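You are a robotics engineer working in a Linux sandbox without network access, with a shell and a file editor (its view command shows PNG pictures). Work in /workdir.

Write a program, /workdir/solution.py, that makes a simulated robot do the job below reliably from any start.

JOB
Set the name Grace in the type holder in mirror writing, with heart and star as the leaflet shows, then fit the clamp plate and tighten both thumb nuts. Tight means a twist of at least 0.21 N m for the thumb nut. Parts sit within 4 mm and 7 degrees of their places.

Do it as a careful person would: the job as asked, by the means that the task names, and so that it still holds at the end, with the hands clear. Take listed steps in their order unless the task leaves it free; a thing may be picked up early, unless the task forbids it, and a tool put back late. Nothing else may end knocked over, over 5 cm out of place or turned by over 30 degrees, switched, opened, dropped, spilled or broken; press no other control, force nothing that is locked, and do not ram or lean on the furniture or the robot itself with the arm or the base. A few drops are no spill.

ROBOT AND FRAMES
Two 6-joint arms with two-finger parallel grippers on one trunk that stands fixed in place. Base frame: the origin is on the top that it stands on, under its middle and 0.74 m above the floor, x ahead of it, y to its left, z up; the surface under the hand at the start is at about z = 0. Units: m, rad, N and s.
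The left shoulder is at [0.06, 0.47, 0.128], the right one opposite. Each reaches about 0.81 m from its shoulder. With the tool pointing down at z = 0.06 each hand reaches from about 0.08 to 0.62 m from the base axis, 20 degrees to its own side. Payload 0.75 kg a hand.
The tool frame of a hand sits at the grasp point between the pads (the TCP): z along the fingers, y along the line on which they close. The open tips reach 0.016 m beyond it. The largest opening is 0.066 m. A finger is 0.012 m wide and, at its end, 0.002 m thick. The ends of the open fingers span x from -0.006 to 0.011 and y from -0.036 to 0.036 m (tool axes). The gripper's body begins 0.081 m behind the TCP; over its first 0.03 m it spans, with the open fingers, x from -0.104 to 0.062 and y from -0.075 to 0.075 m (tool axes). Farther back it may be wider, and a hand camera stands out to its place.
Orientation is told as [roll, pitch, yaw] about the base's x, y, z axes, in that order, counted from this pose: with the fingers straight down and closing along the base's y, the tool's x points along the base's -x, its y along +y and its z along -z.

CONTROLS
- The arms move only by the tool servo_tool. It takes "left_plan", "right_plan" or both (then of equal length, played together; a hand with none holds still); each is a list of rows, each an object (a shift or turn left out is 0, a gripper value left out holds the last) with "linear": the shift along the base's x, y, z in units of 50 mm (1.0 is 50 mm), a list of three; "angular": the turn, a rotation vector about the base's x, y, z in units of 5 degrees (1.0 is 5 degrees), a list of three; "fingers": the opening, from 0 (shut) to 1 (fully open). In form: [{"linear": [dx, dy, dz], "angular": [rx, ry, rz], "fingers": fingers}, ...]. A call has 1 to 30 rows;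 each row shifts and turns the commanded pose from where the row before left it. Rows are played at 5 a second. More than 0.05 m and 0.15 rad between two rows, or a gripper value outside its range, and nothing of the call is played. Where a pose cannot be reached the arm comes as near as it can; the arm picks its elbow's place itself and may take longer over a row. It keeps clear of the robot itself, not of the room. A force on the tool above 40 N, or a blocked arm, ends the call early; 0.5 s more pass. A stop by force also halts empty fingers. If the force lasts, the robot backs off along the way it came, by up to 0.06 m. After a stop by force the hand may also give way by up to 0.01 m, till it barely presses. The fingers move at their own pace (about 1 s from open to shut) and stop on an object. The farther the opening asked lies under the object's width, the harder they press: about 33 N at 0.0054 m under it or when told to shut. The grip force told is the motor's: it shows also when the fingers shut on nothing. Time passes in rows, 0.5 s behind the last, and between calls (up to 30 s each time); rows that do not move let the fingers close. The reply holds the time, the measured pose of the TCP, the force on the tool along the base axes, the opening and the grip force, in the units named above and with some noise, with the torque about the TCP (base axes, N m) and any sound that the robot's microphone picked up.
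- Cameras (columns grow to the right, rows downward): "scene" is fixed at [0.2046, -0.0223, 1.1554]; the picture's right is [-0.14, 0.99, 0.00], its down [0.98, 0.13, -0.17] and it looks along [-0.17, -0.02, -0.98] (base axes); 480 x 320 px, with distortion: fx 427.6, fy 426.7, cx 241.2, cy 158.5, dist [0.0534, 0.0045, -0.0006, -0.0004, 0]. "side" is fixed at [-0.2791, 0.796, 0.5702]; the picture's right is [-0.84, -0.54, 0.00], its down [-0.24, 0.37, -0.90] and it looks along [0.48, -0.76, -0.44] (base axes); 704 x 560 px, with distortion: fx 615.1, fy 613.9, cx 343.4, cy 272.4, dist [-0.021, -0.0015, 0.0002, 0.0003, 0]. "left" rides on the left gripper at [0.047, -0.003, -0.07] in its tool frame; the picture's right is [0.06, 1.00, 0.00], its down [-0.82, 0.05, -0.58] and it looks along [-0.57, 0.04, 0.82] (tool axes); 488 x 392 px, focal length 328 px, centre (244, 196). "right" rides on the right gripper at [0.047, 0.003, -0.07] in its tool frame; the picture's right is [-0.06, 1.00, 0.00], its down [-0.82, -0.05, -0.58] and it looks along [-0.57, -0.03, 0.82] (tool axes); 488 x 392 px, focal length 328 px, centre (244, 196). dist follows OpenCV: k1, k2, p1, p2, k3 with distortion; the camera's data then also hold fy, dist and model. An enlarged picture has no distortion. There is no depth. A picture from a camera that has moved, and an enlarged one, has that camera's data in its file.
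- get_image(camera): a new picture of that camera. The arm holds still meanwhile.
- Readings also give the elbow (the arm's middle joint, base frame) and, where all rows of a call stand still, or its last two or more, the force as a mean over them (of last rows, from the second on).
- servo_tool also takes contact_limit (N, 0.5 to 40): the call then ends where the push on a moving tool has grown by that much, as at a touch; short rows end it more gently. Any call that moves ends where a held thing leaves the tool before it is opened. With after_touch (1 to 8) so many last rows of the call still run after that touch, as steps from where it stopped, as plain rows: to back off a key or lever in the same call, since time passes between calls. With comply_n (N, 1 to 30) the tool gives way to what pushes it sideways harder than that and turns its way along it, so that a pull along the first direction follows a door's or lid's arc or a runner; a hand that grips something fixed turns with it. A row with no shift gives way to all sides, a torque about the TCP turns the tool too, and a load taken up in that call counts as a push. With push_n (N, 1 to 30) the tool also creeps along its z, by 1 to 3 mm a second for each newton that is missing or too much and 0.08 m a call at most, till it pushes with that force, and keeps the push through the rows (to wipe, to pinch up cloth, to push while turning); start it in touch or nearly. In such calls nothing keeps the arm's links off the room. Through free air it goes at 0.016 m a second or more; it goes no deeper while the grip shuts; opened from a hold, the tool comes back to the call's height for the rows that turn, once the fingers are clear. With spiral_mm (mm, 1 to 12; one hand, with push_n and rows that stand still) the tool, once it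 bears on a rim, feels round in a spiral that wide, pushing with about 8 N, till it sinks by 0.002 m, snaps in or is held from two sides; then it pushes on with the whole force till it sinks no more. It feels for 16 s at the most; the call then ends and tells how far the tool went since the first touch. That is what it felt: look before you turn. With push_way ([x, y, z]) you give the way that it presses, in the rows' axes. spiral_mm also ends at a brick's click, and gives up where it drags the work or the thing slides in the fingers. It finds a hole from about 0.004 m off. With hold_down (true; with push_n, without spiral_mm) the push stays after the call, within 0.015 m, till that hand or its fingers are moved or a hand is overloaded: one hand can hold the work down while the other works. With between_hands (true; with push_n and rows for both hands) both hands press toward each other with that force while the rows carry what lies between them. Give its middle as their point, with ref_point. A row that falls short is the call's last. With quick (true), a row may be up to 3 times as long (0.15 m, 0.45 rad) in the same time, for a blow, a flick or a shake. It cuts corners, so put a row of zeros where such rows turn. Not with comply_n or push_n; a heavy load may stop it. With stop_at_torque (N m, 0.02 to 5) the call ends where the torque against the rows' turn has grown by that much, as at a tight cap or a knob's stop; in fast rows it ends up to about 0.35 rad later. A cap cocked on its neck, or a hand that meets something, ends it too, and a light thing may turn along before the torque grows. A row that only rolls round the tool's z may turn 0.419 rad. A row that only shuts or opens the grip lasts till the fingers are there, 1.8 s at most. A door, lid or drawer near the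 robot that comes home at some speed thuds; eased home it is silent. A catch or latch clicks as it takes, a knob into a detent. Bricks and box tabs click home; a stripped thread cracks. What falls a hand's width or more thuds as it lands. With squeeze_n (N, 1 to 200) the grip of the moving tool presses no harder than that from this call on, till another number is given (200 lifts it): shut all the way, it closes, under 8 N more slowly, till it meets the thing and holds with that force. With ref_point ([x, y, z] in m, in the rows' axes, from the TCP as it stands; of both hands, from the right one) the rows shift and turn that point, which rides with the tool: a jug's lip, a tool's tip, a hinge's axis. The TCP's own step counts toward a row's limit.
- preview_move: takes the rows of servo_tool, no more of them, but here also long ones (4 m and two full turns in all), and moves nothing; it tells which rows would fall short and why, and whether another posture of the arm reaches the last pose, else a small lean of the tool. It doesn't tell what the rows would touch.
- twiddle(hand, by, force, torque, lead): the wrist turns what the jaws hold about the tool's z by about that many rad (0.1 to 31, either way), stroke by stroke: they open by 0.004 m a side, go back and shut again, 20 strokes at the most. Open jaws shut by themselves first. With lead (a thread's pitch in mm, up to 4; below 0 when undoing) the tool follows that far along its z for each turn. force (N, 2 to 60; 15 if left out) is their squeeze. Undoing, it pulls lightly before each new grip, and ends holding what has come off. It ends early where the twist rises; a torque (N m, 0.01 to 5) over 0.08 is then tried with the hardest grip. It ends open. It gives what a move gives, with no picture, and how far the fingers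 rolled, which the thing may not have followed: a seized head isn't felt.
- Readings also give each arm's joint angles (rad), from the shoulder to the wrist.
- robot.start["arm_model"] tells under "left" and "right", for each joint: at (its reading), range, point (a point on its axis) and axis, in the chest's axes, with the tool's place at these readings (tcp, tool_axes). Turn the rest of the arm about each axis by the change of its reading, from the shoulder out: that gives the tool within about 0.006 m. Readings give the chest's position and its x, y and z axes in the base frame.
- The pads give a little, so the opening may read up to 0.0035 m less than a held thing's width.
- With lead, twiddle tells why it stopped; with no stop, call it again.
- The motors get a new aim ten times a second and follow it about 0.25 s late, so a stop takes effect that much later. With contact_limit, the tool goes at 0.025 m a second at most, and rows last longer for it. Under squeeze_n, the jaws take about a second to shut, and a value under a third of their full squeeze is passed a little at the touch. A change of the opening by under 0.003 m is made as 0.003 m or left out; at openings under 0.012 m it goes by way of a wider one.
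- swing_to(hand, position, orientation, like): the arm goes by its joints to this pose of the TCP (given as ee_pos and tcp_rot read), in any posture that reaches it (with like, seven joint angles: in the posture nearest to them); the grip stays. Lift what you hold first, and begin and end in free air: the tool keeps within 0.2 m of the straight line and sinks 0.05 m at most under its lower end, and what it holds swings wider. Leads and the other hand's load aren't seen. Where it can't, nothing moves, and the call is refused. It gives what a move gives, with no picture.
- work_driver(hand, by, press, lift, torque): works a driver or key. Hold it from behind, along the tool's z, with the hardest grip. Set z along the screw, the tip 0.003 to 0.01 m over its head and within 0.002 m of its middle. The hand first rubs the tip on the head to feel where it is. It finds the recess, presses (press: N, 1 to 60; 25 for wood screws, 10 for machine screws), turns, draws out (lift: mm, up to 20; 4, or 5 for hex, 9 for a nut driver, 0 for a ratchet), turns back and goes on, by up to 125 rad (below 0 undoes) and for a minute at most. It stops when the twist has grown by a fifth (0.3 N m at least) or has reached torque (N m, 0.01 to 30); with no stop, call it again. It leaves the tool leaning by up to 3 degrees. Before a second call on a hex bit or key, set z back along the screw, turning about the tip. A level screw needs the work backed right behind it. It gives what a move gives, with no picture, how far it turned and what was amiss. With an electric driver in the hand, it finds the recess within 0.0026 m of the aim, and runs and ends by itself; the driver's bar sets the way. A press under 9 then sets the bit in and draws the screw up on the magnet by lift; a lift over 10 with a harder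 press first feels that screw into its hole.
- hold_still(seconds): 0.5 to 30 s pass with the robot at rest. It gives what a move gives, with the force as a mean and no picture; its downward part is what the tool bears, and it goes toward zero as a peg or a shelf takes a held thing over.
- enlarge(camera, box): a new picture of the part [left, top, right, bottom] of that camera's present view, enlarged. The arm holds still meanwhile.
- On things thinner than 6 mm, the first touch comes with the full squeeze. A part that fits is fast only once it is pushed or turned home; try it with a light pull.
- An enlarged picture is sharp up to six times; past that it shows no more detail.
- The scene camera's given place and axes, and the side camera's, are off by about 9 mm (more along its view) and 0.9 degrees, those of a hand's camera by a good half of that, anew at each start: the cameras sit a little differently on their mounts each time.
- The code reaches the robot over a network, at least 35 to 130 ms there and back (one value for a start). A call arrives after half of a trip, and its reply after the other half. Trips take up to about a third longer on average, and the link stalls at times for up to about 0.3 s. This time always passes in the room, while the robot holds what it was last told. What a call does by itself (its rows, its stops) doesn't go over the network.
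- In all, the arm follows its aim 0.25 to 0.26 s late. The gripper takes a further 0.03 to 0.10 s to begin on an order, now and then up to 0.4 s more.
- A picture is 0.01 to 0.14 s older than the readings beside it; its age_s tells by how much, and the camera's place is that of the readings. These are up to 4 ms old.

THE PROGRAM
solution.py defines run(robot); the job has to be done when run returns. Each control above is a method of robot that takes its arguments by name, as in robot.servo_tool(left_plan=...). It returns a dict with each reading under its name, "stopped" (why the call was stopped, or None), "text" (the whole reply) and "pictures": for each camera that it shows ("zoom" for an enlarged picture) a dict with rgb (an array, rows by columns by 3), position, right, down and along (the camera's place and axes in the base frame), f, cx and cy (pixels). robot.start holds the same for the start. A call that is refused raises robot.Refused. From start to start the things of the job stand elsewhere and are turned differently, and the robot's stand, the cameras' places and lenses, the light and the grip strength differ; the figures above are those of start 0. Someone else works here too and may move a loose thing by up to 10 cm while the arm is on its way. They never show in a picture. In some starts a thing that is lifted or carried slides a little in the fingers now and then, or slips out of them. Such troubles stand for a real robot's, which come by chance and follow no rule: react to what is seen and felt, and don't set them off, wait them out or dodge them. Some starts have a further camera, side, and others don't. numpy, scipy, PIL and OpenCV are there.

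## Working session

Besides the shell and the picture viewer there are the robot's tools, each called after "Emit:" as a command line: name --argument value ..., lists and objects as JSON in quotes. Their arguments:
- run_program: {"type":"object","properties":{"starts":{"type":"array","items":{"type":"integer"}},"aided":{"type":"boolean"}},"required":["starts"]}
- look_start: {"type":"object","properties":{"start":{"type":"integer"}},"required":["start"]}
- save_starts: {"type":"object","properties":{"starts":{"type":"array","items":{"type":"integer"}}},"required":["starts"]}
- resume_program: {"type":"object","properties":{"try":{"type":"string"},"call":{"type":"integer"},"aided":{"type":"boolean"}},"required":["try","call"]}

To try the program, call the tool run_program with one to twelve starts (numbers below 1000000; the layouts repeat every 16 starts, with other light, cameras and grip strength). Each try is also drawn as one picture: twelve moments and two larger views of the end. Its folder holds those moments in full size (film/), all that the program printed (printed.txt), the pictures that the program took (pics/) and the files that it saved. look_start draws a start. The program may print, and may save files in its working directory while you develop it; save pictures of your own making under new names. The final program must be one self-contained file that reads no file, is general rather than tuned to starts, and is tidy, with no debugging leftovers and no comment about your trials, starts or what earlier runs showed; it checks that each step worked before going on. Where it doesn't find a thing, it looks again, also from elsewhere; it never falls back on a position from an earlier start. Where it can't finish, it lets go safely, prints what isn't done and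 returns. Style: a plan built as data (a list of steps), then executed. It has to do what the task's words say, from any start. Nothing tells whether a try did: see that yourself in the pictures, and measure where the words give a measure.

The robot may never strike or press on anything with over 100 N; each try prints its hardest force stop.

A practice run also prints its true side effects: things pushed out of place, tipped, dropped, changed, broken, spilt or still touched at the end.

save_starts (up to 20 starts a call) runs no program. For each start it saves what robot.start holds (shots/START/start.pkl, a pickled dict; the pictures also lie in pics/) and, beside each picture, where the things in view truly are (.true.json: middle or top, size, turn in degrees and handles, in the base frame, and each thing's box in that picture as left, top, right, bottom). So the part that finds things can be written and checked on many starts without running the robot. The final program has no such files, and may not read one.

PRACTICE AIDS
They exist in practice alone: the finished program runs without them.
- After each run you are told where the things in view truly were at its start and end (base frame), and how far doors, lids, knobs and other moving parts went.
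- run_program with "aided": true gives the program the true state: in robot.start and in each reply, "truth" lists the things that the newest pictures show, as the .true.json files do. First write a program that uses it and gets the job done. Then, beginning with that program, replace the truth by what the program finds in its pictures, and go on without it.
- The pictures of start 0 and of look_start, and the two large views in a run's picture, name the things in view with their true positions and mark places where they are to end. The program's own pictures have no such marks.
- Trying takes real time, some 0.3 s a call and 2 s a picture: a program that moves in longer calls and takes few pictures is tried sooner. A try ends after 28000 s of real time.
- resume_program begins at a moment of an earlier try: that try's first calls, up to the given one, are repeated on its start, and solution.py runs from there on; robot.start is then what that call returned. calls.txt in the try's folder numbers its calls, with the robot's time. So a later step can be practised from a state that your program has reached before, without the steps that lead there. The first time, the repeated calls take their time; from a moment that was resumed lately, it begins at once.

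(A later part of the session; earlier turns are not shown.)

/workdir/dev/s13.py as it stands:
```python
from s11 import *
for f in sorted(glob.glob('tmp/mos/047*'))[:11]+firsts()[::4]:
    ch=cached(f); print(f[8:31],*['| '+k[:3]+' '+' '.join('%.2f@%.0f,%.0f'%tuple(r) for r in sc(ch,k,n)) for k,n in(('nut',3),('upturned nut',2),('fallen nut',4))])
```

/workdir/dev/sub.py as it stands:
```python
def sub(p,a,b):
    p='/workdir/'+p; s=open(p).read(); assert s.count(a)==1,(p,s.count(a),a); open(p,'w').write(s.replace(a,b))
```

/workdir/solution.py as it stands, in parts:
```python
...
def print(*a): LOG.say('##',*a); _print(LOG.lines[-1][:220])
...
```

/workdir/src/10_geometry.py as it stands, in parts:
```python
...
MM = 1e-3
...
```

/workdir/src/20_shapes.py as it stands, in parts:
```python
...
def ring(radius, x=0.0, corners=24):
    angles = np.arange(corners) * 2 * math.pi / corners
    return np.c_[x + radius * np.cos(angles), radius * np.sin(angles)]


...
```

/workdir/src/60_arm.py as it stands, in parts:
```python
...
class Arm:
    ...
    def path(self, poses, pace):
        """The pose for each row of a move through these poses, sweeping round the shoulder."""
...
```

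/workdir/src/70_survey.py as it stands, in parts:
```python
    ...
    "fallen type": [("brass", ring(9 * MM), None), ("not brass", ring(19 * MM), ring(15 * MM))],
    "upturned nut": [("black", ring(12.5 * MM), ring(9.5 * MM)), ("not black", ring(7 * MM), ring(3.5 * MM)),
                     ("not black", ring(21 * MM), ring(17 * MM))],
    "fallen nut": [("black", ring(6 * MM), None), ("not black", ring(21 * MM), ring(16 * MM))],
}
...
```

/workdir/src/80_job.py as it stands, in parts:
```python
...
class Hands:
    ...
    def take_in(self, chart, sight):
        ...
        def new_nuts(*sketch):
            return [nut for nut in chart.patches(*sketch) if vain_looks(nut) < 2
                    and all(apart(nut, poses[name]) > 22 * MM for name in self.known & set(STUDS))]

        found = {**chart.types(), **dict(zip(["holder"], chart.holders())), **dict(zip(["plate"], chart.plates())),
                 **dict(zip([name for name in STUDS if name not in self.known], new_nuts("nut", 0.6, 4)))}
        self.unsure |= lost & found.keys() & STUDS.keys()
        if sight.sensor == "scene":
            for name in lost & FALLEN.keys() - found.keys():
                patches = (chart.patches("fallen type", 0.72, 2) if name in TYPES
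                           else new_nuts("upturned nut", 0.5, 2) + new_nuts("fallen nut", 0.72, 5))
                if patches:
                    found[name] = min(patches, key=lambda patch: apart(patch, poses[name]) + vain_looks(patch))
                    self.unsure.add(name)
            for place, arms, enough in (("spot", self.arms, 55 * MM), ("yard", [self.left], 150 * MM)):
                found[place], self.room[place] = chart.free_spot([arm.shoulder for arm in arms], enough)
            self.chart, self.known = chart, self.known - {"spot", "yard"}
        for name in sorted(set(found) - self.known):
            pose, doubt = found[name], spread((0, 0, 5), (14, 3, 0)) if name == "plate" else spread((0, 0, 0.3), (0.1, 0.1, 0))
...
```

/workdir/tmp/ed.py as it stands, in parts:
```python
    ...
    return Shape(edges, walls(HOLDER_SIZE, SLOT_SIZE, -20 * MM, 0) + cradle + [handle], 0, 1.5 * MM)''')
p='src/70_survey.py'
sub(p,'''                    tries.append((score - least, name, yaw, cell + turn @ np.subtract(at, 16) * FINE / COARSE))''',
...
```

```bash
cd /workdir && python3 - <<'E'
import sys; sys.path.insert(0,'dev')
from sub import sub
sub('src/70_survey.py','''    "upturned nut": [("black", ring(12.5 * MM), ring(9.5 * MM)), ("not black", ring(7 * MM), ring(3.5 * MM)),
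                     ("not black", ring(21 * MM), ring(17 * MM))],
''','')
sub('src/80_job.py','new_nuts("upturned nut", 0.5, 2)','new_nuts("nut", 0.45, 5)')
sub('dev/s13.py',"('nut',3),('upturned nut',2),","('nut',4),")
E
./build.sh dev && cd /workdir && timeout 500 python3 dev/s13.py 2>&1 | tail -30; cat dev/s11.py
```

```text
1693 solution.py
047_start129_scene_0014 | nut 0.98@14,-33 0.85@-5,-14 0.19@4,34 0.19@16,39 | fal 1.00@14,-33 1.00@-5,-14 0.67@60,-23 0.66@58,-32
047_start129_scene_0061 | nut 1.00@37,-25 0.97@14,-33 0.20@10,34 0.19@4,34 | fal 1.00@14,-33 1.00@37,-25 0.66@58,-32 0.63@-10,7
047_start129_scene_0104 | nut 0.97@14,-33 0.57@35,-35 0.20@10,34 0.19@16,39 | fal 1.00@14,-33 0.90@35,-36 0.66@58,-32 0.65@-10,7
047_start129_scene_0136 | nut 0.97@14,-33 0.19@10,34 0.19@4,34 0.19@16,39 | fal 1.00@14,-33 0.67@58,-32 0.63@60,-23 0.62@59,-26
047_start129_scene_0210 | nut 0.97@14,-33 0.93@38,30 0.20@10,34 0.19@4,34 | fal 1.00@14,-33 1.00@38,30 0.67@60,-23 0.66@58,-32
047_start129_scene_0300 | nut 0.97@14,-33 0.20@10,34 0.19@4,34 0.19@16,39 | fal 1.00@14,-33 0.67@60,-23 0.66@58,-32 0.65@-10,7
047_start129_scene_0325 | nut 0.97@14,-33 0.69@26,28 0.20@10,34 0.19@4,34 | fal 1.00@14,-33 0.84@26,28 0.66@58,-32 0.63@-10,8
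047_start129_scene_0396 | nut 0.97@14,-33 0.70@23,29 0.20@4,34 0.20@10,34 | fal 1.00@14,-33 0.77@23,28 0.66@58,-32 0.63@-9,7
047_start129_scene_0538 | nut 0.97@14,-33 0.20@4,34 0.20@10,34 0.19@16,39 | fal 1.00@14,-33 0.67@58,-32 0.67@60,-23 0.65@-10,8
047_start129_scene_0587 | nut 0.97@14,-33 0.52@10,-25 0.20@10,34 0.19@16,39 | fal 1.00@14,-33 0.66@58,-32 0.63@60,-23 0.61@58,-36
047_start129_scene_0613 | nut 0.97@14,-33 0.54@10,-25 0.19@10,34 0.19@16,39 | fal 1.00@14,-33 0.67@58,-32 0.65@-10,8 0.61@58,-36
033_start79_scene_0006. | nut 1.00@16,-32 0.93@30,-18 0.30@55,60 0.26@2,-33 | fal 1.00@16,-32 1.00@30,-18 1.00@58,-10 0.87@55,60
034_start102_scene_0006 | nut 1.00@8,-21 1.00@42,-12 0.22@1,36 0.21@10,-57 | fal 1.00@58,-28 1.00@8,-21 1.00@41,-12 0.68@-3,-2
034_start109_scene_0006 | nut 1.00@21,-46 1.00@21,-16 0.28@58,56 0.21@2,-59 | fal 1.00@20,-46 1.00@21,-17 0.75@59,-32 0.69@59,-36
042_start113_scene_0006 | nut 0.98@20,-37 0.93@13,-30 0.49@59,56 0.22@2,38 | fal 1.00@20,-37 1.00@12,-30 0.87@59,56 0.66@58,-24
042_start117_scene_0006 | nut 0.98@22,-16 0.93@2,-32 0.27@60,27 0.24@-14,-44 | fal 1.00@2,-32 1.00@22,-16 1.00@48,-16 0.68@43,-20
043_start121_scene_0006 | nut 1.00@21,-47 0.95@22,-36 0.42@55,54 0.35@59,54 | fal 1.00@20,-47 1.00@22,-36 0.81@53,54 0.78@59,54
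043_start125_scene_0006 | nut 0.93@21,-18 0.92@20,-46 0.34@1,-35 0.26@21,-56 | fal 1.00@20,-46 1.00@20,-18 0.81@-16,24 0.78@1,4
044_start129_scene_0006 | nut 0.97@14,-33 0.95@21,-39 0.20@4,34 0.19@10,34 | fal 1.00@21,-40 1.00@14,-33 0.66@58,-32 0.66@-10,7
044_start133_scene_0022 | nut 1.00@4,-33 0.97@23,-17 0.26@-12,-45 0.26@60,27 | fal 1.00@4,-33 1.00@23,-17 1.00@49,-16 0.84@-20,-4
044_start137_scene_0006 | nut 0.95@20,-34 0.92@18,-45 0.22@1,36 0.22@-1,4 | fal 1.00@18,-45 1.00@19,-34 0.75@-3,-0 0.68@57,-28
# detection scores on cached mosaics with synthetic gain: python3 dev/s11.py GAINS part parts
from lib import *
cv2.setNumThreads(1)
class V:
    def __init__(s,im): s.im=im
    def flatten(s,*a): return s.im,s.im.any(2)
def cached(f,gain=1,top=None):
    z=np.load(f); im=z['image'].astype(np.float32)
    if top:
        c=cv2.resize(im,CHART_SIZE,interpolation=cv2.INTER_AREA)[100:320,100:180].reshape(-1,3); gain=top/np.quantile(c.max(1),.75)
    return Chart([V(np.clip(im*gain,0,255))],z['camera'])
def sc(ch,k,n,yaws=[0.0]):
    b=np.max([np.prod([ch.share(*a,y) for a in SKETCHES[k]],0) for y in yaws],0); o=[]
    for _ in range(n): _,v,_,c=cv2.minMaxLoc(b); o.append((v,*(ch.place_of(c)[:2]*100))); cv2.circle(b,c,8 if len(yaws)==1 else 45,0,-1)
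    return np.array(o)
def firsts():
    F={}
    for f in sorted(glob.glob('tmp/mos/*scene*')): F.setdefault(f.split('_scene')[0],f)
    return list(F.values())
if __name__=='__main__':
    tops=[float(a) for a in sys.argv[1].split(',')]
    for f in firsts()[int(sys.argv[2])::int(sys.argv[3])]:
        row=f[12:20]
        for t in tops:
            ch=cached(f,top=t); h=sc(ch,'holder',1,[y for _,y in ch.holder] or [0]); p=sc(ch,'plate',2,np.arange(45)*4*DEG); n=sc(ch,'nut',3)
            s,q=ch.free_spot([np.array([.06,k,0]) for k in(.47,-.47)],.055)
            row+=' | H%.2f P%.2f %.2f N%.2f %.2f %.2f s%.0f,%.0f %.0f'%(h[0,0],*p[:,0],*n[:,0],*s[:2,3]*100,q*1e3)
        print(row,flush=True)
```

```bash
cd /workdir && cat src/10_geometry.py src/20_shapes.py src/30_vision.py
```

```text
import math
from collections import namedtuple
from contextlib import suppress
from itertools import product

import cv2
import numpy as np
from scipy.linalg import block_diag
from scipy.spatial.transform import Rotation

MM = 1e-3
DEG = math.pi / 180
X, Y, Z = np.eye(3)


# ------------------------------------------------------------------ poses (4 x 4 matrices)

def frame(turn=np.eye(3), place=(0, 0, 0)):
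    pose = np.eye(4)
    pose[:3, :3], pose[:3, 3] = turn, place
    return pose


def shift(x=0.0, y=0.0, z=0.0):
    return frame(place=(x, y, z))


def spin(axis, angle):
    return frame(Rotation.from_rotvec(np.multiply(axis, angle)).as_matrix())


def level(place, yaw):
    """The pose of something that stands upright."""
    return shift(*place) @ spin(Z, yaw)


def twist(step):
    """The pose made of a shift and a rotation vector."""
    return frame(Rotation.from_rotvec(step[3:]).as_matrix(), step[:3])


def untwist(pose):
    return np.r_[pose[:3, 3], Rotation.from_matrix(pose[:3, :3]).as_rotvec()]


def invert(pose):
    return frame(pose[:3, :3].T, -pose[:3, :3].T @ pose[:3, 3])


def apply(pose, points):
    return np.asarray(points) @ pose[:3, :3].T + pose[:3, 3]


def gap(start, end):
    """Shift and rotation vector from one pose to another, along the outer axes."""
    return np.r_[end[:3, 3] - start[:3, 3], Rotation.from_matrix(end[:3, :3] @ start[:3, :3].T).as_rotvec()]


def apart(one, other):
    return math.dist(one[:3, 3], other[:3, 3])


def moved(pose, step):
    """The pose after a shift and a turn along the outer axes."""
    return frame(Rotation.from_rotvec(step[3:]).as_matrix() @ pose[:3, :3], pose[:3, 3] + step[:3])


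def squared(axes):
    """The rotation matrix nearest to these three axes."""
    u, _, v = np.linalg.svd(np.transpose(axes))
    return u @ v


def yaw_of(pose):
    return math.atan2(pose[1, 0], pose[0, 0])


def unit(vectors):
    return vectors / (np.linalg.norm(vectors, axis=-1, keepdims=True) + 1e-12)


def spread(xyz, rpy):
    """The covariance of a pose, from standard deviations in millimetres and degrees."""
    return np.diag(np.r_[np.multiply(xyz, MM) * np.ones(3), np.multiply(rpy, DEG) * np.ones(3)] ** 2)


# ------------------------------------------------------------------ edge models

# An edge is a row of sample points. Each holds its place, the normals of the two faces that meet there, the mix
# of colours that rises across it toward the second normal (zero: any change), and whether it shows only as outline.
ANY, DARK, BRIGHT = np.zeros(3), np.ones(3) / 1.7, -np.ones(3) / 1.7
BRASS, GLYPH, INLAY = np.array([(-0.4, -0.4, 0.8), (0, 0, -1), (0.8, 0.6, 0)])


def edge(start, end, first, second, tone, outline, pitch):
    count = max(1, round(math.dist(start, end) / pitch))
    places = np.linspace(start, end, 2 * count + 1)[1::2]
    return np.c_[places, np.tile(np.r_[first, second, tone, outline], (count, 1))]


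def sides_of(polygon):
    """Ends and outward normal of each side of a counter-clockwise polygon."""
    for a, b in zip(polygon, np.roll(polygon, -1, axis=0)):
        yield a, b, unit(np.array([b[1] - a[1], a[0] - b[0], 0]))


def rim(polygon, z, tone, pitch, outline=False, face=Z):
    return np.vstack([edge((*a, z), (*b, z), face, out, tone, outline, pitch) for a, b, out in sides_of(polygon)])


def uprights(polygon, low, high, tone, pitch):
    sides = list(sides_of(polygon))
    return np.vstack([edge((*a, low), (*a, high), before[2], out, tone, True, pitch)
                      for before, (a, _, out) in zip(np.roll(np.array(sides, object), 1, axis=0), sides)])


def prism(polygon, low, high, tone, pitch):
    """The outline of an upright prism."""
    return np.vstack([rim(polygon, high, tone, pitch, True), rim(polygon, low, tone, pitch, True, -Z),
                      uprights(polygon, low, high, tone, pitch)])


def oblong(length, width):
    return np.array([(-1, -1), (1, -1), (1, 1), (-1, 1)]) * (length / 2, width / 2)


def ring(radius, x=0.0, corners=24):
    angles = np.arange(corners) * 2 * math.pi / corners
    return np.c_[x + radius * np.cos(angles), radius * np.sin(angles)]


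def block(length, width, low, high, x=0.0, y=0.0):
    return np.array([(x - length / 2, y - width / 2, low), (x + length / 2, y + width / 2, high)])


def walls(outer, inner, low, high):
    """Four blocks round an oblong opening."""
    end, side = (outer[0] - inner[0]) / 2, (outer[1] - inner[1]) / 2
    return ([block(end, outer[1], low, high, x=s * (inner[0] + end) / 2) for s in (-1, 1)]
            + [block(outer[0], side, low, high, y=s * (inner[1] + side) / 2) for s in (-1, 1)])


class Shape:
    """A thing's edges and solid blocks, which lie at `rest` in its own frame.
    `top` is the level at which it is searched for, `enough` the share of its edges by which it is recognised."""

    def __init__(self, edges, blocks=(), top=0.0, grain=MM, rest=np.eye(4), enough=0.55):
        table = np.vstack(edges)
        self.points, self.tone, self.outline = apply(rest, table[:, :3]), table[:, 9:12], table[:, 12] > 0
        self.first, self.second = (table[:, i:i + 3] @ rest[:3, :3].T for i in (3, 6))
        self.ways = unit(np.cross(self.first, self.second))
        self.blocks, self.top, self.grain, self.rest = np.reshape(blocks, (-1, 2, 3)), top, grain, rest
        self.radius, self.enough = np.linalg.norm(self.points[:, :2], axis=1).max(), enough

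    def hides(self, pose, points, eye=(0, 0, 0)):
        """Which points lie behind the thing, or in it, when it has this pose."""
        points, eye = (apply(invert(pose @ self.rest), each) for each in (points, eye))
        ray = np.where(abs(eye - points) < 1e-9, 1e-9, eye - points)[:, None]
        low, high = ((self.blocks[:, side] + inset - points[:, None]) / ray for side, inset in ((0, 0.15 * MM), (1, -0.15 * MM)))
        enter, leave = np.minimum(low, high).max(2), np.maximum(low, high).min(2)
        return ((enter < leave) & (leave > 0) & (enter < 1)).any(1)

    def visible(self, eye):
        """The indices of the edge points that show from the eye."""
        ray = eye - self.points
        one, two = (self.first * ray).sum(1) > 0, (self.second * ray).sum(1) > 0
        index = np.flatnonzero(np.where(self.outline, one != two, one | two))
        return index[~self.hides(np.eye(4), self.points[index], eye)]


def tipped(points, angle):
    """The pose of a thing made of these points that is turned about its y and touches the ground."""
    return shift(z=-apply(spin(Y, angle), points)[:, 2].min()) @ spin(Y, angle)

# ------------------------------------------------------------------ pictures

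Fit = namedtuple("Fit", "pose share count information")


class View:
    """One picture as a pinhole camera. Poses given to it are in that camera's frame."""

    def __init__(self, shot):
        self.rgb, self.focal = shot["rgb"], shot["f"]
        self.centre = np.array([shot["cx"], shot["cy"]]) - 0.5
        if "dist" in shot:
            lens = [np.array([[shot["f"], 0, self.centre[0]], [0, f, self.centre[1]], [0, 0, 1]])
                    for f in (shot["fy"], shot["f"])]
            self.rgb = cv2.undistort(self.rgb, lens[0], np.array(shot["dist"], float), None, lens[1])
        self.told = frame(squared([shot["right"], shot["down"], shot["along"]]), shot["position"])
        self.image = cv2.GaussianBlur(self.rgb.astype(np.float32), (0, 0), 0.8)
        self.clear = np.zeros(self.rgb.shape[:2], np.uint8)
        self.clear[3:-3, 3:-3] = 1

    def project(self, points):
        return points[..., :2] / np.maximum(points[..., 2:], 5 * MM) * self.focal + self.centre

    def blank(self, points):
        """Leave out the part of the picture that a convex body covers."""
        hull = cv2.convexHull(np.clip(self.project(points), -2e4, 2e4).astype(np.int32))
        cv2.fillConvexPoly(self.clear, hull, 0)
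        cv2.polylines(self.clear, [hull], True, 0, 7)

    def sample(self, pixels, layer=None):
        pixels = np.clip(pixels, -9, 9999).astype(np.float32)
        return cv2.remap(self.image if layer is None else layer, pixels[..., 0], pixels[..., 1], cv2.INTER_LINEAR)

    def shows(self, pixels):
        cells = np.clip(np.round(pixels), 0, np.array(self.clear.shape[::-1]) - 1).astype(int)
        return self.clear[cells[..., 1], cells[..., 0]] > 0

    def trace(self, shape, pose, screens=()):
        """Index, pixel and outward normal of each edge point of the shape that this picture should show."""
        eye = invert(pose)[:3, 3]
        index = shape.visible(eye)
        points = apply(pose, shape.points[index])
        keep = self.shows(self.project(points))
        for other, place in screens:
            keep &= ~other.hides(place, points)
        index, points = index[keep], points[keep]
        across = np.cross(shape.points[index] - eye, shape.ways[index])
        across *= np.sign((across * shape.second[index]).sum(1))[:, None]
        return index, self.project(points), unit((across @ pose[:3, :3].T)[:, :2])

    def edges_near(self, pixels, normals, tones, reach):
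        """How far along each normal the clearest edge lies, and its strength."""
        steps = np.arange(-reach - 1, reach + 1.1, 0.5)
        line = pixels[:, None] + normals[:, None] * steps[:, None]
        aside = normals[:, None, ::-1] * (1.5, -1.5)
        colours = sum(self.sample(line + k * aside) for k in (-1, 0, 1)) / 3
        rise = colours[:, 2:] - colours[:, :-2]
        strength = np.where(tones.any(1)[:, None], np.einsum("ijk,ik->ij", rise, tones), np.linalg.norm(rise, axis=2))
        strength = strength / (colours.mean((1, 2))[:, None] + 40) * self.shows(line[:, 1:-1])
        before, peak, after = strength[:, :-2], strength[:, 1:-1], strength[:, 2:]
        merit = np.sqrt(np.maximum(peak, 0)) * (peak >= before) * (peak >= after)
        best = np.arange(len(pixels)), (merit * np.exp(-0.5 * (steps[2:-2] / reach) ** 2)).argmax(1)
        bend = np.minimum(before[best] - 2 * peak[best] + after[best], -1e-9)
        return steps[2:-2][best[1]] + np.clip((before[best] - after[best]) / bend / 4, -0.5, 0.5), merit[best] ** 2

    def flatten(self, plane, size, grain):
        """The picture as it lies on the xy plane of a frame, and where it is clear."""
        corner = plane @ shift(*(1 - np.array(size)) / 2 * grain)
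        rays = np.c_[corner[:3, :2] * grain, corner[:3, 3]]
        onto = np.r_[self.focal * rays[:2] + np.outer(self.centre, rays[2]), rays[2:]]
        ahead = np.add.outer(rays[2, 1] * np.arange(size[1]), rays[2, 0] * np.arange(size[0])) > -rays[2, 2]
        blur = 0.4 * grain * self.focal / np.linalg.norm(plane[:3, 3])
        image = cv2.GaussianBlur(self.image, (0, 0), blur) if blur > 0.7 else self.image
        return (cv2.warpPerspective(image, onto, size, flags=cv2.WARP_INVERSE_MAP | cv2.INTER_LINEAR),
                (cv2.warpPerspective(self.clear, onto, size, flags=cv2.WARP_INVERSE_MAP) > 0) & ahead)


FAINTEST_EDGE = 0.018


def fit(shape, view, guess, doubt, screens=(), reach=1.5 * MM, start=None):
    """Lay the shape's edges on those of the picture. `doubt` is the guess's covariance along the shape's own axes;
    `screens` are (shape, pose) pairs of things that may stand in front; `reach` is how far off the start may be."""
    pose, firmness = guess if start is None else start, np.linalg.inv(doubt)
    for stage in (1, 0.6, 0.35, 0.2, 0.1, 0):
        index, pixels, normals = view.trace(shape, pose, screens)
        if len(index) < 12:
            return Fit(guess, 0.0, 0, np.zeros((6, 6)))
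        own = shape.points[index]
        span = np.clip(stage * reach * view.focal / np.median(apply(pose, own)[:, 2]), 2, 30)
        offset, strength = view.edges_near(pixels, normals, shape.tone[index], round(span))
        lines = (normals * (pixels - view.centre)).sum(1) + offset
        weight = (strength > FAINTEST_EDGE) * np.minimum(strength / (4 * FAINTEST_EDGE), 1)
        for narrowing in (1, 0.6, 0.4, 0.3):
            points = apply(pose, own)
            along = (normals * points[:, :2]).sum(1) * view.focal / points[:, 2]
            slope = np.c_[normals * view.focal, -along] / points[:, 2:] @ pose[:3, :3]
            slope, miss = np.c_[slope, np.cross(own, slope)], lines - along
            trust = weight / (1 + (miss / (narrowing * span)) ** 2) ** 2 * min(1, 100 / len(own)) / (span / 2) ** 2
            information = slope.T * trust @ slope
            pull = slope.T @ (trust * miss) - firmness @ untwist(invert(guess) @ pose)
            pose = pose @ twist(np.linalg.solve(information + firmness, pull))
    count = int(((abs(miss) < 1) & (weight > 0)).sum())
    return Fit(pose, count / len(index), count, information)


def edge_maps(colours, clear):
    """Direction of the edges in a flattened picture: as rise of brightness, and doubled for edges of any kind."""
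    gx, gy = (cv2.Sobel(np.log(colours + 20), cv2.CV_32F, *order) / 8 for order in ((1, 0), (0, 1)))
    rise = np.dstack([gx.mean(2), gy.mean(2)])
    doubled = np.dstack([(gx * gx - gy * gy).mean(2), (2 * gx * gy).mean(2)])
    maps = np.dstack([rise / (np.linalg.norm(rise, axis=2, keepdims=True) + 0.04),
                      doubled / (np.linalg.norm(doubled, axis=2, keepdims=True) + 0.02 ** 2)])
    return maps * cv2.erode(clear.astype(np.uint8), np.ones((3, 3), np.uint8))[..., None]


def search(shape, view, guess, radius, variants, screens=(), keep=4):
    """The poses that match best when the variants of the guess slide over its plane by up to the radius."""
    plane = guess @ shift(z=shape.top)
    half = math.ceil(1.15 * shape.radius / shape.grain)
    slide = math.ceil(radius / shape.grain)
    maps = edge_maps(*view.flatten(plane, (2 * (half + slide) + 1,) * 2, shape.grain))
    eye, peaks = invert(plane)[:3, 3], []
    for pose in variants:
        index = shape.visible(invert(pose)[:3, 3])
        index = index[shape.points[index, 2] > shape.top - 0.3 * shape.radius]
        for other, place in screens:
            index = index[~other.hides(place, apply(pose, shape.points[index]))]
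        onto = invert(plane) @ pose
        rays = apply(onto, shape.points[index]) - eye
        across = np.cross(rays, shape.ways[index] @ onto[:3, :3].T)
        nx, ny = unit(across[:, :2] * np.sign((across * (shape.second[index] @ onto[:3, :3].T)).sum(1))[:, None]).T
        sign = np.sign(shape.tone[index].sum(1))
        marks = np.c_[sign * nx, sign * ny, (sign == 0) * (nx * nx - ny * ny), (sign == 0) * 2 * nx * ny]
        cells = np.round((eye - rays * eye[2] / rays[:, 2:])[:, :2] / shape.grain).astype(int) + half
        inside = ((cells >= 0) & (cells <= 2 * half)).all(1)
        stencil = np.zeros((2 * half + 1, 2 * half + 1, 4), np.float32)
        np.add.at(stencil, (cells[inside, 1], cells[inside, 0]), marks[inside] / max(len(index), 1))
        scores = cv2.matchTemplate(maps, cv2.GaussianBlur(stencil, (0, 0), 0.7), cv2.TM_CCORR)
        for _ in range(2):
            _, score, _, cell = cv2.minMaxLoc(scores)
            peaks.append((score, plane @ shift(*(np.subtract(cell, slide) * shape.grain)) @ onto))
            cv2.circle(scores, cell, 4, -1, -1)
    return sorted(peaks, key=lambda peak: -peak[0])[:keep]


def variants_of(shape, guess, turn, roll, rise):
    """The guess turned about its z and its x, and moved along the line of sight, by up to these amounts."""
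    def steps(limit, step):
        count = math.ceil(limit / step - 0.5)
        return np.linspace(-limit, limit, 2 * count + 1) if count > 0 else [0.0]
    fineness = 2.2 * shape.grain / shape.radius
    top = apply(guess, shape.top * Z)
    return [shift(*(unit(top) * depth)) @ guess @ spin(Z, yaw) @ spin(X, tilt) for yaw in steps(turn, fineness)
            for tilt in steps(roll, 13 * DEG) for depth in steps(rise, 2 * fineness * np.linalg.norm(top))]


def locate(shape, view, guess, doubt, screens=()):
    """The best fit of the shape anywhere that the doubt about the guess allows."""
    sigma = np.sqrt(np.diag(doubt))
    radius, reach = 3 * np.linalg.norm(sigma[:3]) / 1.4, 2.5 * shape.grain
    if radius <= reach:
        return fit(shape, view, guess, doubt, screens, radius)
    variants = variants_of(shape, guess, min(2.5 * sigma[5], math.pi), 2 * sigma[3], 2 * sigma[2])
    starts = [guess] + [pose for _, pose in search(shape, view, guess, radius, variants, screens)]
    fits = [fit(shape, view, guess, doubt, screens, reach, start) for start in starts]
    fits += [fit(shape, view, guess, doubt, screens, reach, found.pose) for found in fits if found.share > 0.4]
    return max(fits, key=lambda found: found.count)
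```

```bash
cd /workdir && cat src/40_parts.py src/50_map.py
```

```text
# ------------------------------------------------------------------ the parts

# Each type's face seen from above, in tenths of a millimetre: the outline, then its holes.
GLYPHS = {
    "A": "-16,82 -68,-67 -70,-69 -80,-72 -80,-81 -16,-82 -13,-79 -15,-72 -31,-69 -17,-30 -15,-28 37,-28 40,-29 "
         "52,-69 34,-72 34,-82 42,-82 80,-82 80,-72 69,-69 68,-66 16,81 / 10,54 13,51 33,-10 34,-14 -10,-14 "
         "-12,-12",
    "B": "66,82 -18,82 -36,77 -46,70 -51,64 -55,52 -55,33 -46,16 -30,6 -43,3 -58,-6 -65,-21 -66,-35 -64,-51 "
         "-59,-61 -49,-72 -36,-78 -16,-82 66,-80 66,-74 65,-71 50,-68 48,66 49,69 65,72 66,75 / 13,-2 15,-8 "
         "15,-65 11,-67 -17,-67 -25,-60 -30,-50 -32,-29 -29,-17 -24,-9 -13,-2 / -10,67 -1,68 14,68 15,14 13,12 "
         "-4,12 -11,14 -16,18 -20,26 -21,43 -19,59",
    "C": "-64,75 -67,71 -67,38 -65,35 -56,35 -54,59 -39,66 -17,69 0,66 12,60 21,50 28,33 30,17 31,-10 28,-31 "
         "21,-49 8,-62 -6,-68 -29,-68 -50,-61 -55,-56 -59,-32 -61,-30 -69,-31 -69,-71 -54,-76 -35,-80 -4,-82 "
         "21,-77 41,-67 59,-48 69,-20 69,9 66,27 62,41 53,56 37,71 10,81 -25,82",
    "E": "-54,81 -54,43 -52,40 -45,40 -41,65 -38,67 9,68 12,66 12,9 -22,9 -26,25 -35,26 -36,-24 -26,-24 -23,-7 "
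         "10,-6 12,-65 10,-68 -45,-67 -47,-64 -53,-36 -62,-36 -61,-80 -59,-82 61,-82 62,-78 62,-72 45,-69 "
         "45,67 62,72 62,80 60,82",
    "G": "-57,73 -57,70 -58,36 -48,36 -45,55 -42,59 -22,68 1,69 15,65 22,60 29,53 36,37 40,18 40,-11 35,-38 "
         "25,-56 13,-65 0,-68 -14,-68 -28,-64 -28,-22 -28,-19 -12,-16 -10,-14 -11,-7 -76,-6 -76,-16 -62,-19 "
         "-62,-71 -34,-79 5,-82 29,-78 50,-67 65,-49 73,-30 75,-14 76,3 73,26 68,41 59,57 40,73 17,81 0,82 "
         "-25,81",
    "K": "82,80 11,82 11,75 13,72 28,69 30,7 -33,68 -22,73 -22,81 -70,81 -70,72 -54,70 -15,31 -7,22 -69,-68 "
         "-82,-72 -82,-81 -35,-82 11,-13 18,-4 30,-15 29,-67 9,-72 9,-82 82,-82 82,-72 65,-69 64,-65 63,68 "
         "66,69 82,72",
    "R": "73,82 -6,82 -24,77 -39,68 -47,54 -50,40 -49,22 -42,3 -24,-10 -58,-69 -73,-72 -73,-81 -29,-82 5,-17 "
         "8,-13 21,-12 24,-14 24,-67 22,-69 7,-72 6,-80 9,-82 72,-82 72,-72 57,-69 56,67 58,69 72,72 / -8,65 "
         "3,68 22,68 24,66 24,3 21,1 -2,2 -10,7 -15,13 -18,29 -18,47 -15,58",
    "heart": "55,82 33,82 29,81 10,69 0,51 -2,53 -11,69 -30,82 -55,81 -71,69 -77,63 -85,38 -76,10 -57,-14 -12,-59 "
             "0,-79 13,-57 56,-15 77,9 85,39 77,65",
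    "star": "-89,20 -87,17 -40,-21 -56,-83 0,-50 55,-82 56,-79 41,-21 89,18 25,25 1,81 -2,78 -25,25",
}
TYPE_FOOT, TYPE_BODY, TYPE_SHOULDER, TYPE_NECK, TYPE_HEIGHT = np.multiply((26, 20.8, 7, 21.2, 23), MM)
HOLDER_SIZE, HOLDER_LEVEL = (231 * MM, 48.4 * MM), 26 * MM
SLOT_SIZE, SLOT_DEPTH = (127 * MM, 27.5 * MM), 8 * MM
STUD_OFFSET, STUD_RADIUS, STUD_HEIGHT = 97.5 * MM, 3 * MM, 16 * MM
PLATE_SIZE, PLATE_WINDOW, PLATE_HEIGHT = (230.7 * MM, 43.7 * MM), (129.6 * MM, 22.7 * MM), 5 * MM
NUT_RADIUS, HUB_RADIUS, NUT_HUB, NUT_HEIGHT = np.multiply((14, 8, 5, 16), MM)
CASE_FLOOR, FINGER_TIP = 5 * MM, 16.75 * MM


def type_shape(glyph):
    """Origin under the foot, x along the row, y toward the top of the letter."""
    loops = [np.array([corner.split(",") for corner in loop.split()], float) * MM / 10 for loop in glyph.split("/")]
    width = np.ptp(loops[0][:, 0]) + 2.6 * MM
    foot, body = oblong(width, TYPE_FOOT), oblong(width, TYPE_BODY)
    feet = prism(foot, 0, TYPE_SHOULDER, BRASS, MM)
    edges = [rim(loop, TYPE_HEIGHT, GLYPH, MM) for loop in loops]
    edges += [rim(oblong(width - 1.2 * MM, TYPE_BODY - 1.2 * MM), TYPE_NECK, INLAY, MM),
              uprights(body, TYPE_SHOULDER, TYPE_NECK, BRASS, MM),
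              feet[(feet[:, 2] < TYPE_SHOULDER) | (abs(feet[:, 1]) > TYPE_BODY / 2)]]
    shape = Shape(edges, [block(width, TYPE_FOOT, 0, TYPE_SHOULDER), block(width, TYPE_BODY, 0, TYPE_NECK)],
                  TYPE_HEIGHT, 0.6 * MM)
    shape.width, shape.loops = width, loops
    return shape


def holder_shape():
    """Origin in the middle of the top face, x toward the handle."""
    edges = [rim(oblong(*HOLDER_SIZE), 0, ANY, 2 * MM), rim(oblong(*SLOT_SIZE)[::-1], 0, ANY, 1.5 * MM)]
    for x in (-STUD_OFFSET, STUD_OFFSET):
        edges.append(uprights(ring(STUD_RADIUS, x), MM, STUD_HEIGHT - MM, ANY, MM))
    cradle = [block(258 * MM, 76 * MM, -HOLDER_LEVEL, -20 * MM), block(244 * MM, 61 * MM, -20 * MM, -10 * MM)]
    handle = block(125 * MM, 22 * MM, -20 * MM, -MM, x=178 * MM)
    return Shape(edges, walls(HOLDER_SIZE, SLOT_SIZE, -20 * MM, 0) + cradle + [handle], 0, 1.5 * MM)


def plate_shape():
    """Origin in the middle of the lower face, x along its length."""
    sill = rim(oblong(*PLATE_WINDOW)[::-1], 0, DARK, 2 * MM, True, -Z)
    edges = [prism(oblong(*PLATE_SIZE), 0, PLATE_HEIGHT, DARK, 2 * MM), sill[abs(sill[:, 1]) < 10 * MM],
             rim(oblong(*PLATE_WINDOW)[::-1], PLATE_HEIGHT, ANY, 2 * MM)]
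    edges += [rim(ring(3.7 * MM, x, 12)[::-1], PLATE_HEIGHT, ANY, 2 * MM) for x in (-STUD_OFFSET, STUD_OFFSET)]
    return Shape(edges, walls(PLATE_SIZE, PLATE_WINDOW, 0, PLATE_HEIGHT), PLATE_HEIGHT, 1.5 * MM)


def nut_drawing():
    """A nut's edges and blocks. Origin under the hub."""
    chamfer = 0.7 * MM
    lobes, low, high = ring(1, corners=36) * np.tile([[NUT_RADIUS], [NUT_RADIUS - chamfer]], (18, 1)), NUT_HUB, NUT_HEIGHT
    edges = [rim(lobes, high - chamfer, -GLYPH, MM, True), rim(lobes, low + chamfer, ANY, MM, True, -Z),
             uprights(ring(NUT_RADIUS - chamfer / 2), low + chamfer, high - chamfer, ANY, MM),
             rim(ring(3.3 * MM)[::-1], high, BRIGHT, MM)]
    blocks = [block(26.6 * MM * math.cos(angle), 26.6 * MM * math.sin(angle), low, high) for angle in (0.3, 0.62, 0.95, 1.27)]
    return edges, blocks


def fallen_shape(edges, blocks, middle, turn, angle):
    """A thing that was turned about its z and has tipped toward -x. Origin on the ground under the point of its axis
    that lies at `middle`."""
    rest, points = spin(Z, turn) @ shift(z=-middle), np.vstack(edges)[:, :3]
    rest = tipped(apply(rest, points), -angle) @ rest
    return Shape(edges, blocks, apply(rest, points)[:, 2].max() / 2, 0.7 * MM, rest, enough=0.45)


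def fallen_type(shape, turn, angle):
    foot, body = oblong(shape.width, TYPE_FOOT), oblong(shape.width, TYPE_BODY)
    feet = prism(foot, 0, TYPE_SHOULDER, BRASS, MM)
    edges = [rim(body, TYPE_NECK, ANY, MM, True), uprights(body, TYPE_SHOULDER, TYPE_NECK, BRASS, MM),
             feet[(feet[:, 2] < TYPE_SHOULDER) | (abs(feet[:, 1]) > TYPE_BODY / 2)]]
    return fallen_shape(edges, shape.blocks, 16 * MM, turn, angle)


def fallen_nut(angle):
    edges, blocks = nut_drawing()
    edges += [rim(ring(HUB_RADIUS), 0, ANY, MM, face=-Z), uprights(ring(HUB_RADIUS), 0, NUT_HUB, ANY, MM),
              rim(ring(3.3 * MM)[::-1], 0, BRIGHT, MM, face=-Z)]
    return fallen_shape(edges, blocks + [block(10 * MM, 10 * MM, 0, NUT_HUB)], 10.5 * MM, 0, angle)


def stud_shape():
    """What shows of a stud above the plate. Origin at its foot."""
    edges = [uprights(ring(STUD_RADIUS), PLATE_HEIGHT + MM, STUD_HEIGHT - 4 * MM, BRIGHT, 0.3 * MM),
             rim(ring(2 * MM), STUD_HEIGHT, ANY, MM)]
    return Shape(edges, (), STUD_HEIGHT, 0.5 * MM)


def finger_shape(opening):
    """The outline of both fingers as their own camera sees it, in the tool's frame."""
    eye, edges = np.array([47, 0, -70]) * MM, []
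    for side in (-1, 1):
        for start, end, outward, pitch in (((7, 0, 16.75), (-1, 0, 16.75), -side * Y, 0.5),
                                           ((-3, 0.25, 14.3), (-24.2, 6.15, -44), -side * Y, 2),
                                           ((8.5, 4.2, 12.4), (14.1, 15.9, -15), X + Z, 1.5)):
            a, b = (np.multiply(point, (MM, side * MM, MM)) + side * opening / 2 * Y for point in (start, end))
            normal = unit(np.cross(b - a, eye - a))
            facing = np.cross(normal, unit(b - a))
            edges.append(edge(a, b, facing * np.sign(facing @ (eye - a)), normal * np.sign(normal @ outward),
                              DARK, False, pitch * MM))
    return Shape(edges)


def finger_bodies(opening):
    """Corners of the convex bodies that make up the fingers, in the tool's frame."""
    blade = [(7.9, 0, 17), (-2.1, 0, 17), (8.3, 3.8, 13.4), (-24, 6, -44), (18, 24, -34), (-24, 30, -44), (18, 6, -40)]
    root = [(x, y, z) for x in (-10, 23) for y in (5, 45) for z in (-37, -50)]
    return [np.multiply(body, (MM, side * MM, MM)) + side * opening / 2 * Y for side in (-1, 1) for body in (blade, root)]


TYPES = {name: type_shape(glyph) for name, glyph in GLYPHS.items()}
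HOLDER, PLATE, NUT, STUD = holder_shape(), plate_shape(), Shape(*nut_drawing(), NUT_HEIGHT, 0.8 * MM), stud_shape()


# ------------------------------------------------------------------ the map

# A picture, who took it, where its carrier was read to be, how that reading errs, and the camera's pose on it.
Sight = namedtuple("Sight", "view sensor reading lever mount")


class Map:
    """One Kalman filter over the poses of the things and the errors of the arms and cameras that see them."""

    def __init__(self):
        self.slots, self.poses = {}, {}
        self.errors, self.covariance = np.zeros(0), np.zeros((0, 0))

    def enter(self, name, covariance):
        """Give an entry this uncertainty, untied from all the others."""
        if name not in self.slots:
            self.slots[name] = len(self.errors) + np.arange(len(covariance))
            self.errors = np.r_[self.errors, np.zeros(len(covariance))]
            self.covariance = block_diag(self.covariance, covariance)
        self.fade(name, 0, covariance)

    def fade(self, name, kept, covariance):
        slot = self.slots[name]
        self.errors[slot] *= kept
        self.covariance[slot] *= kept
        self.covariance[:, slot] *= kept
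        self.covariance[np.ix_(slot, slot)] += (1 - kept ** 2) * covariance

    def loosen(self, name, covariance):
        self.covariance[np.ix_(self.slots[name], self.slots[name])] += covariance

    def put(self, name, pose, doubt):
        self.poses[name] = pose
        self.enter(name, doubt)

    def put_on(self, base, name, offset, doubt):
        """Enter a thing by its pose on another one, whose uncertainty it shares."""
        self.put(name, self.poses[base] @ offset, doubt)
        carry, back = np.eye(len(self.errors)), invert(offset)
        lever = np.kron(np.eye(2), back[:3, :3])
        lever[:3, 3:] = np.cross(np.eye(3), back[:3, 3]) @ back[:3, :3]
        carry[np.ix_(self.slots[name], self.slots[base])] = lever
        self.covariance = carry @ self.covariance @ carry.T

    def error_of(self, sensor, lever):
        """How far the truth lies from a reading. The lever holds a matrix for each entry that it depends on."""
        return sum(matrix @ self.errors[self.slots[sensor, part]] for part, matrix in lever.items())

    def carrier(self, sight):
        return moved(sight.reading, self.error_of(sight.sensor, sight.lever))

    def camera(self, sight):
        return self.carrier(sight) @ sight.mount

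    def expect(self, name, sight):
        """The thing's pose before the camera, its uncertainty, and how it depends on the entries."""
        pose, carrier = self.poses[name], self.carrier(sight)
        along = np.kron(np.eye(2), pose[:3, :3].T)
        along[:3, 3:] = pose[:3, :3].T @ np.cross(np.eye(3), carrier[:3, 3] - pose[:3, 3])
        slope = np.zeros((6, len(self.errors)))
        slope[:, self.slots[name]] = np.eye(6)
        for part, matrix in sight.lever.items():
            slope[:, self.slots[sight.sensor, part]] = -along @ matrix
        doubt = slope @ self.covariance @ slope.T + spread(0.1, 0.15)
        return invert(carrier @ sight.mount) @ pose, doubt, slope

    def sighted(self, name, sight, pose, doubt):
        """Enter a thing anew of which a picture shows only the direction and the yaw."""
        camera = self.camera(sight)
        ray = unit(apply(invert(pose), camera[:3, 3]))
        information = block_diag((np.eye(3) - np.outer(ray, ray)) / (2.5 * MM) ** 2, np.diag([0, 0, 1 / (2.5 * DEG) ** 2]))
        self.put(name, pose, doubt + spread((200, 200, 0), (0, 0, 30)))
        self.learn(name, sight, Fit(invert(camera) @ pose, 1.0, 0, information))

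    def learn(self, name, sight, found):
        """Take in a fit that was made with the expected pose and its uncertainty."""
        guess, doubt, slope = self.expect(name, sight)
        tie = self.covariance @ slope.T
        self.errors += tie @ np.linalg.solve(doubt, untwist(invert(guess) @ found.pose))
        self.covariance -= tie @ np.linalg.solve(np.eye(6) + found.information @ doubt, found.information) @ tie.T
        self.covariance = (self.covariance + self.covariance.T) / 2
        for thing in self.poses:
            self.poses[thing] = self.poses[thing] @ twist(self.errors[self.slots[thing]])
            self.errors[self.slots[thing]] = 0
```

```bash
cd /workdir && awk 'length>120{print FILENAME":"FNR": "length": "$0}' src/*.py; python3 -m pyflakes solution.py 2>/dev/null | head; python3 - <<'E'
import re,ast
s=''.join(open(f).read() for f in sorted(__import__('glob').glob('/workdir/src/*.py')))
t=ast.parse(s)
names=set()
for n in ast.walk(t):
    if isinstance(n,(ast.FunctionDef,ast.ClassDef)): names.add(n.name)
for n in t.body:
    if isinstance(n,ast.Assign):
        for m in ast.walk(n):
            if isinstance(m,ast.Name) and isinstance(m.ctx,ast.Store): names.add(m.id)
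print([n for n in names if len(re.findall(r'\b'+n+r'\b',s))<2])
E
```

```text
src/20_shapes.py:74: 129:         low, high = ((self.blocks[:, side] + inset - points[:, None]) / ray for side, inset in ((0, 0.15 * MM), (1, -0.15 * MM)))
src/40_parts.py:81: 122:     lobes, low, high = ring(1, corners=36) * np.tile([[NUT_RADIUS], [NUT_RADIUS - chamfer]], (18, 1)), NUT_HUB, NUT_HEIGHT
src/40_parts.py:85: 126:     blocks = [block(26.6 * MM * math.cos(angle), 26.6 * MM * math.sin(angle), low, high) for angle in (0.3, 0.62, 0.95, 1.27)]
src/40_parts.py:138: 122:     return [np.multiply(body, (MM, side * MM, MM)) + side * opening / 2 * Y for side in (-1, 1) for body in (blade, root)]
src/50_map.py:73: 123:         information = block_diag((np.eye(3) - np.outer(ray, ray)) / (2.5 * MM) ** 2, np.diag([0, 0, 1 / (2.5 * DEG) ** 2]))
src/60_arm.py:212: 122:         found = max((fit(fingers, view, told, spread(6, 0.35), reach=7 * MM, start=shift(*np.multiply(offset, MM)) @ told)
src/70_survey.py:128: 126:         return [self.stand(*match, 8 * MM, PLATE_HEIGHT) for match in self.matches("plate", np.arange(90) * 2 * DEG, 0.35, 1)]
src/70_survey.py:132: 129:         return [self.stand(cell, 90 * DEG, self.floor_at(cell), 13 * MM) for cell, _ in self.matches(sketch, [0.0], least, most)]
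src/70_survey.py:146: 124:                 patch = cv2.warpAffine(bright, np.c_[turn, corner], (64, 64), flags=cv2.WARP_INVERSE_MAP | cv2.INTER_LINEAR)
src/80_job.py:26: 124:         return {"rim": (fallen_nut(90 * DEG), GRIPS[name]._replace(height=2 * NUT_RADIUS, tips=8 * MM, turns=QUARTERS[:2])),
src/80_job.py:29: 125:     flat, sloping = ([base @ turn for turn in QUARTERS[2:]] for base in (shift(4.5 * MM), shift(6.5 * MM) @ spin(Y, -slope)))
src/80_job.py:31: 129:             "end": (fallen_type(shape, 90 * DEG, 90 * DEG + slope), Grip(TYPE_HEIGHT, 25 * MM, 36 * MM, 9 * MM, across=sloping)),
src/80_job.py:32: 128:             "head": (fallen_type(shape, 90 * DEG, math.pi), Grip(TYPE_FOOT, TYPE_HEIGHT, 38 * MM, 9 * MM, across=QUARTERS[2:]))}
src/80_job.py:42: 121: OUTLOOKS = [("scene", -45), ("scene", -80), *product(["right"], (25, 50, 75, 100, 0)), *product(["left"], (50, 75, 100))]
src/80_job.py:117: 127:             pose, doubt = found[name], spread((0, 0, 5), (14, 3, 0)) if name == "plate" else spread((0, 0, 0.3), (0.1, 0.1, 0))
src/80_job.py:275: 121:         top = level(apply(pose, GRIPS[name].height * Z), yaw_of(arm.pose @ DOWN)) @ DOWN @ shift(-3 * MM, 0, -FINGER_TIP)
src/80_job.py:280: 126:         arm.move(shift(*(GRIPS[name].width / 2 + 14 * MM) * self.chart.way_out(pose)) @ pressed, pace=SLOW / 2, touching=True)
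src/80_job.py:355: 128:             for sight, doubt in zip(sights, (world.expect(name, sights[0])[1] + spread((5, 5, 0), (0, 0, 18)), spread(2.5, 3))):
src/80_job.py:472: 121:         millimetres by which it may fall short. Where it is held up, the next try allows for how far it drifted aside."""
['run']
```

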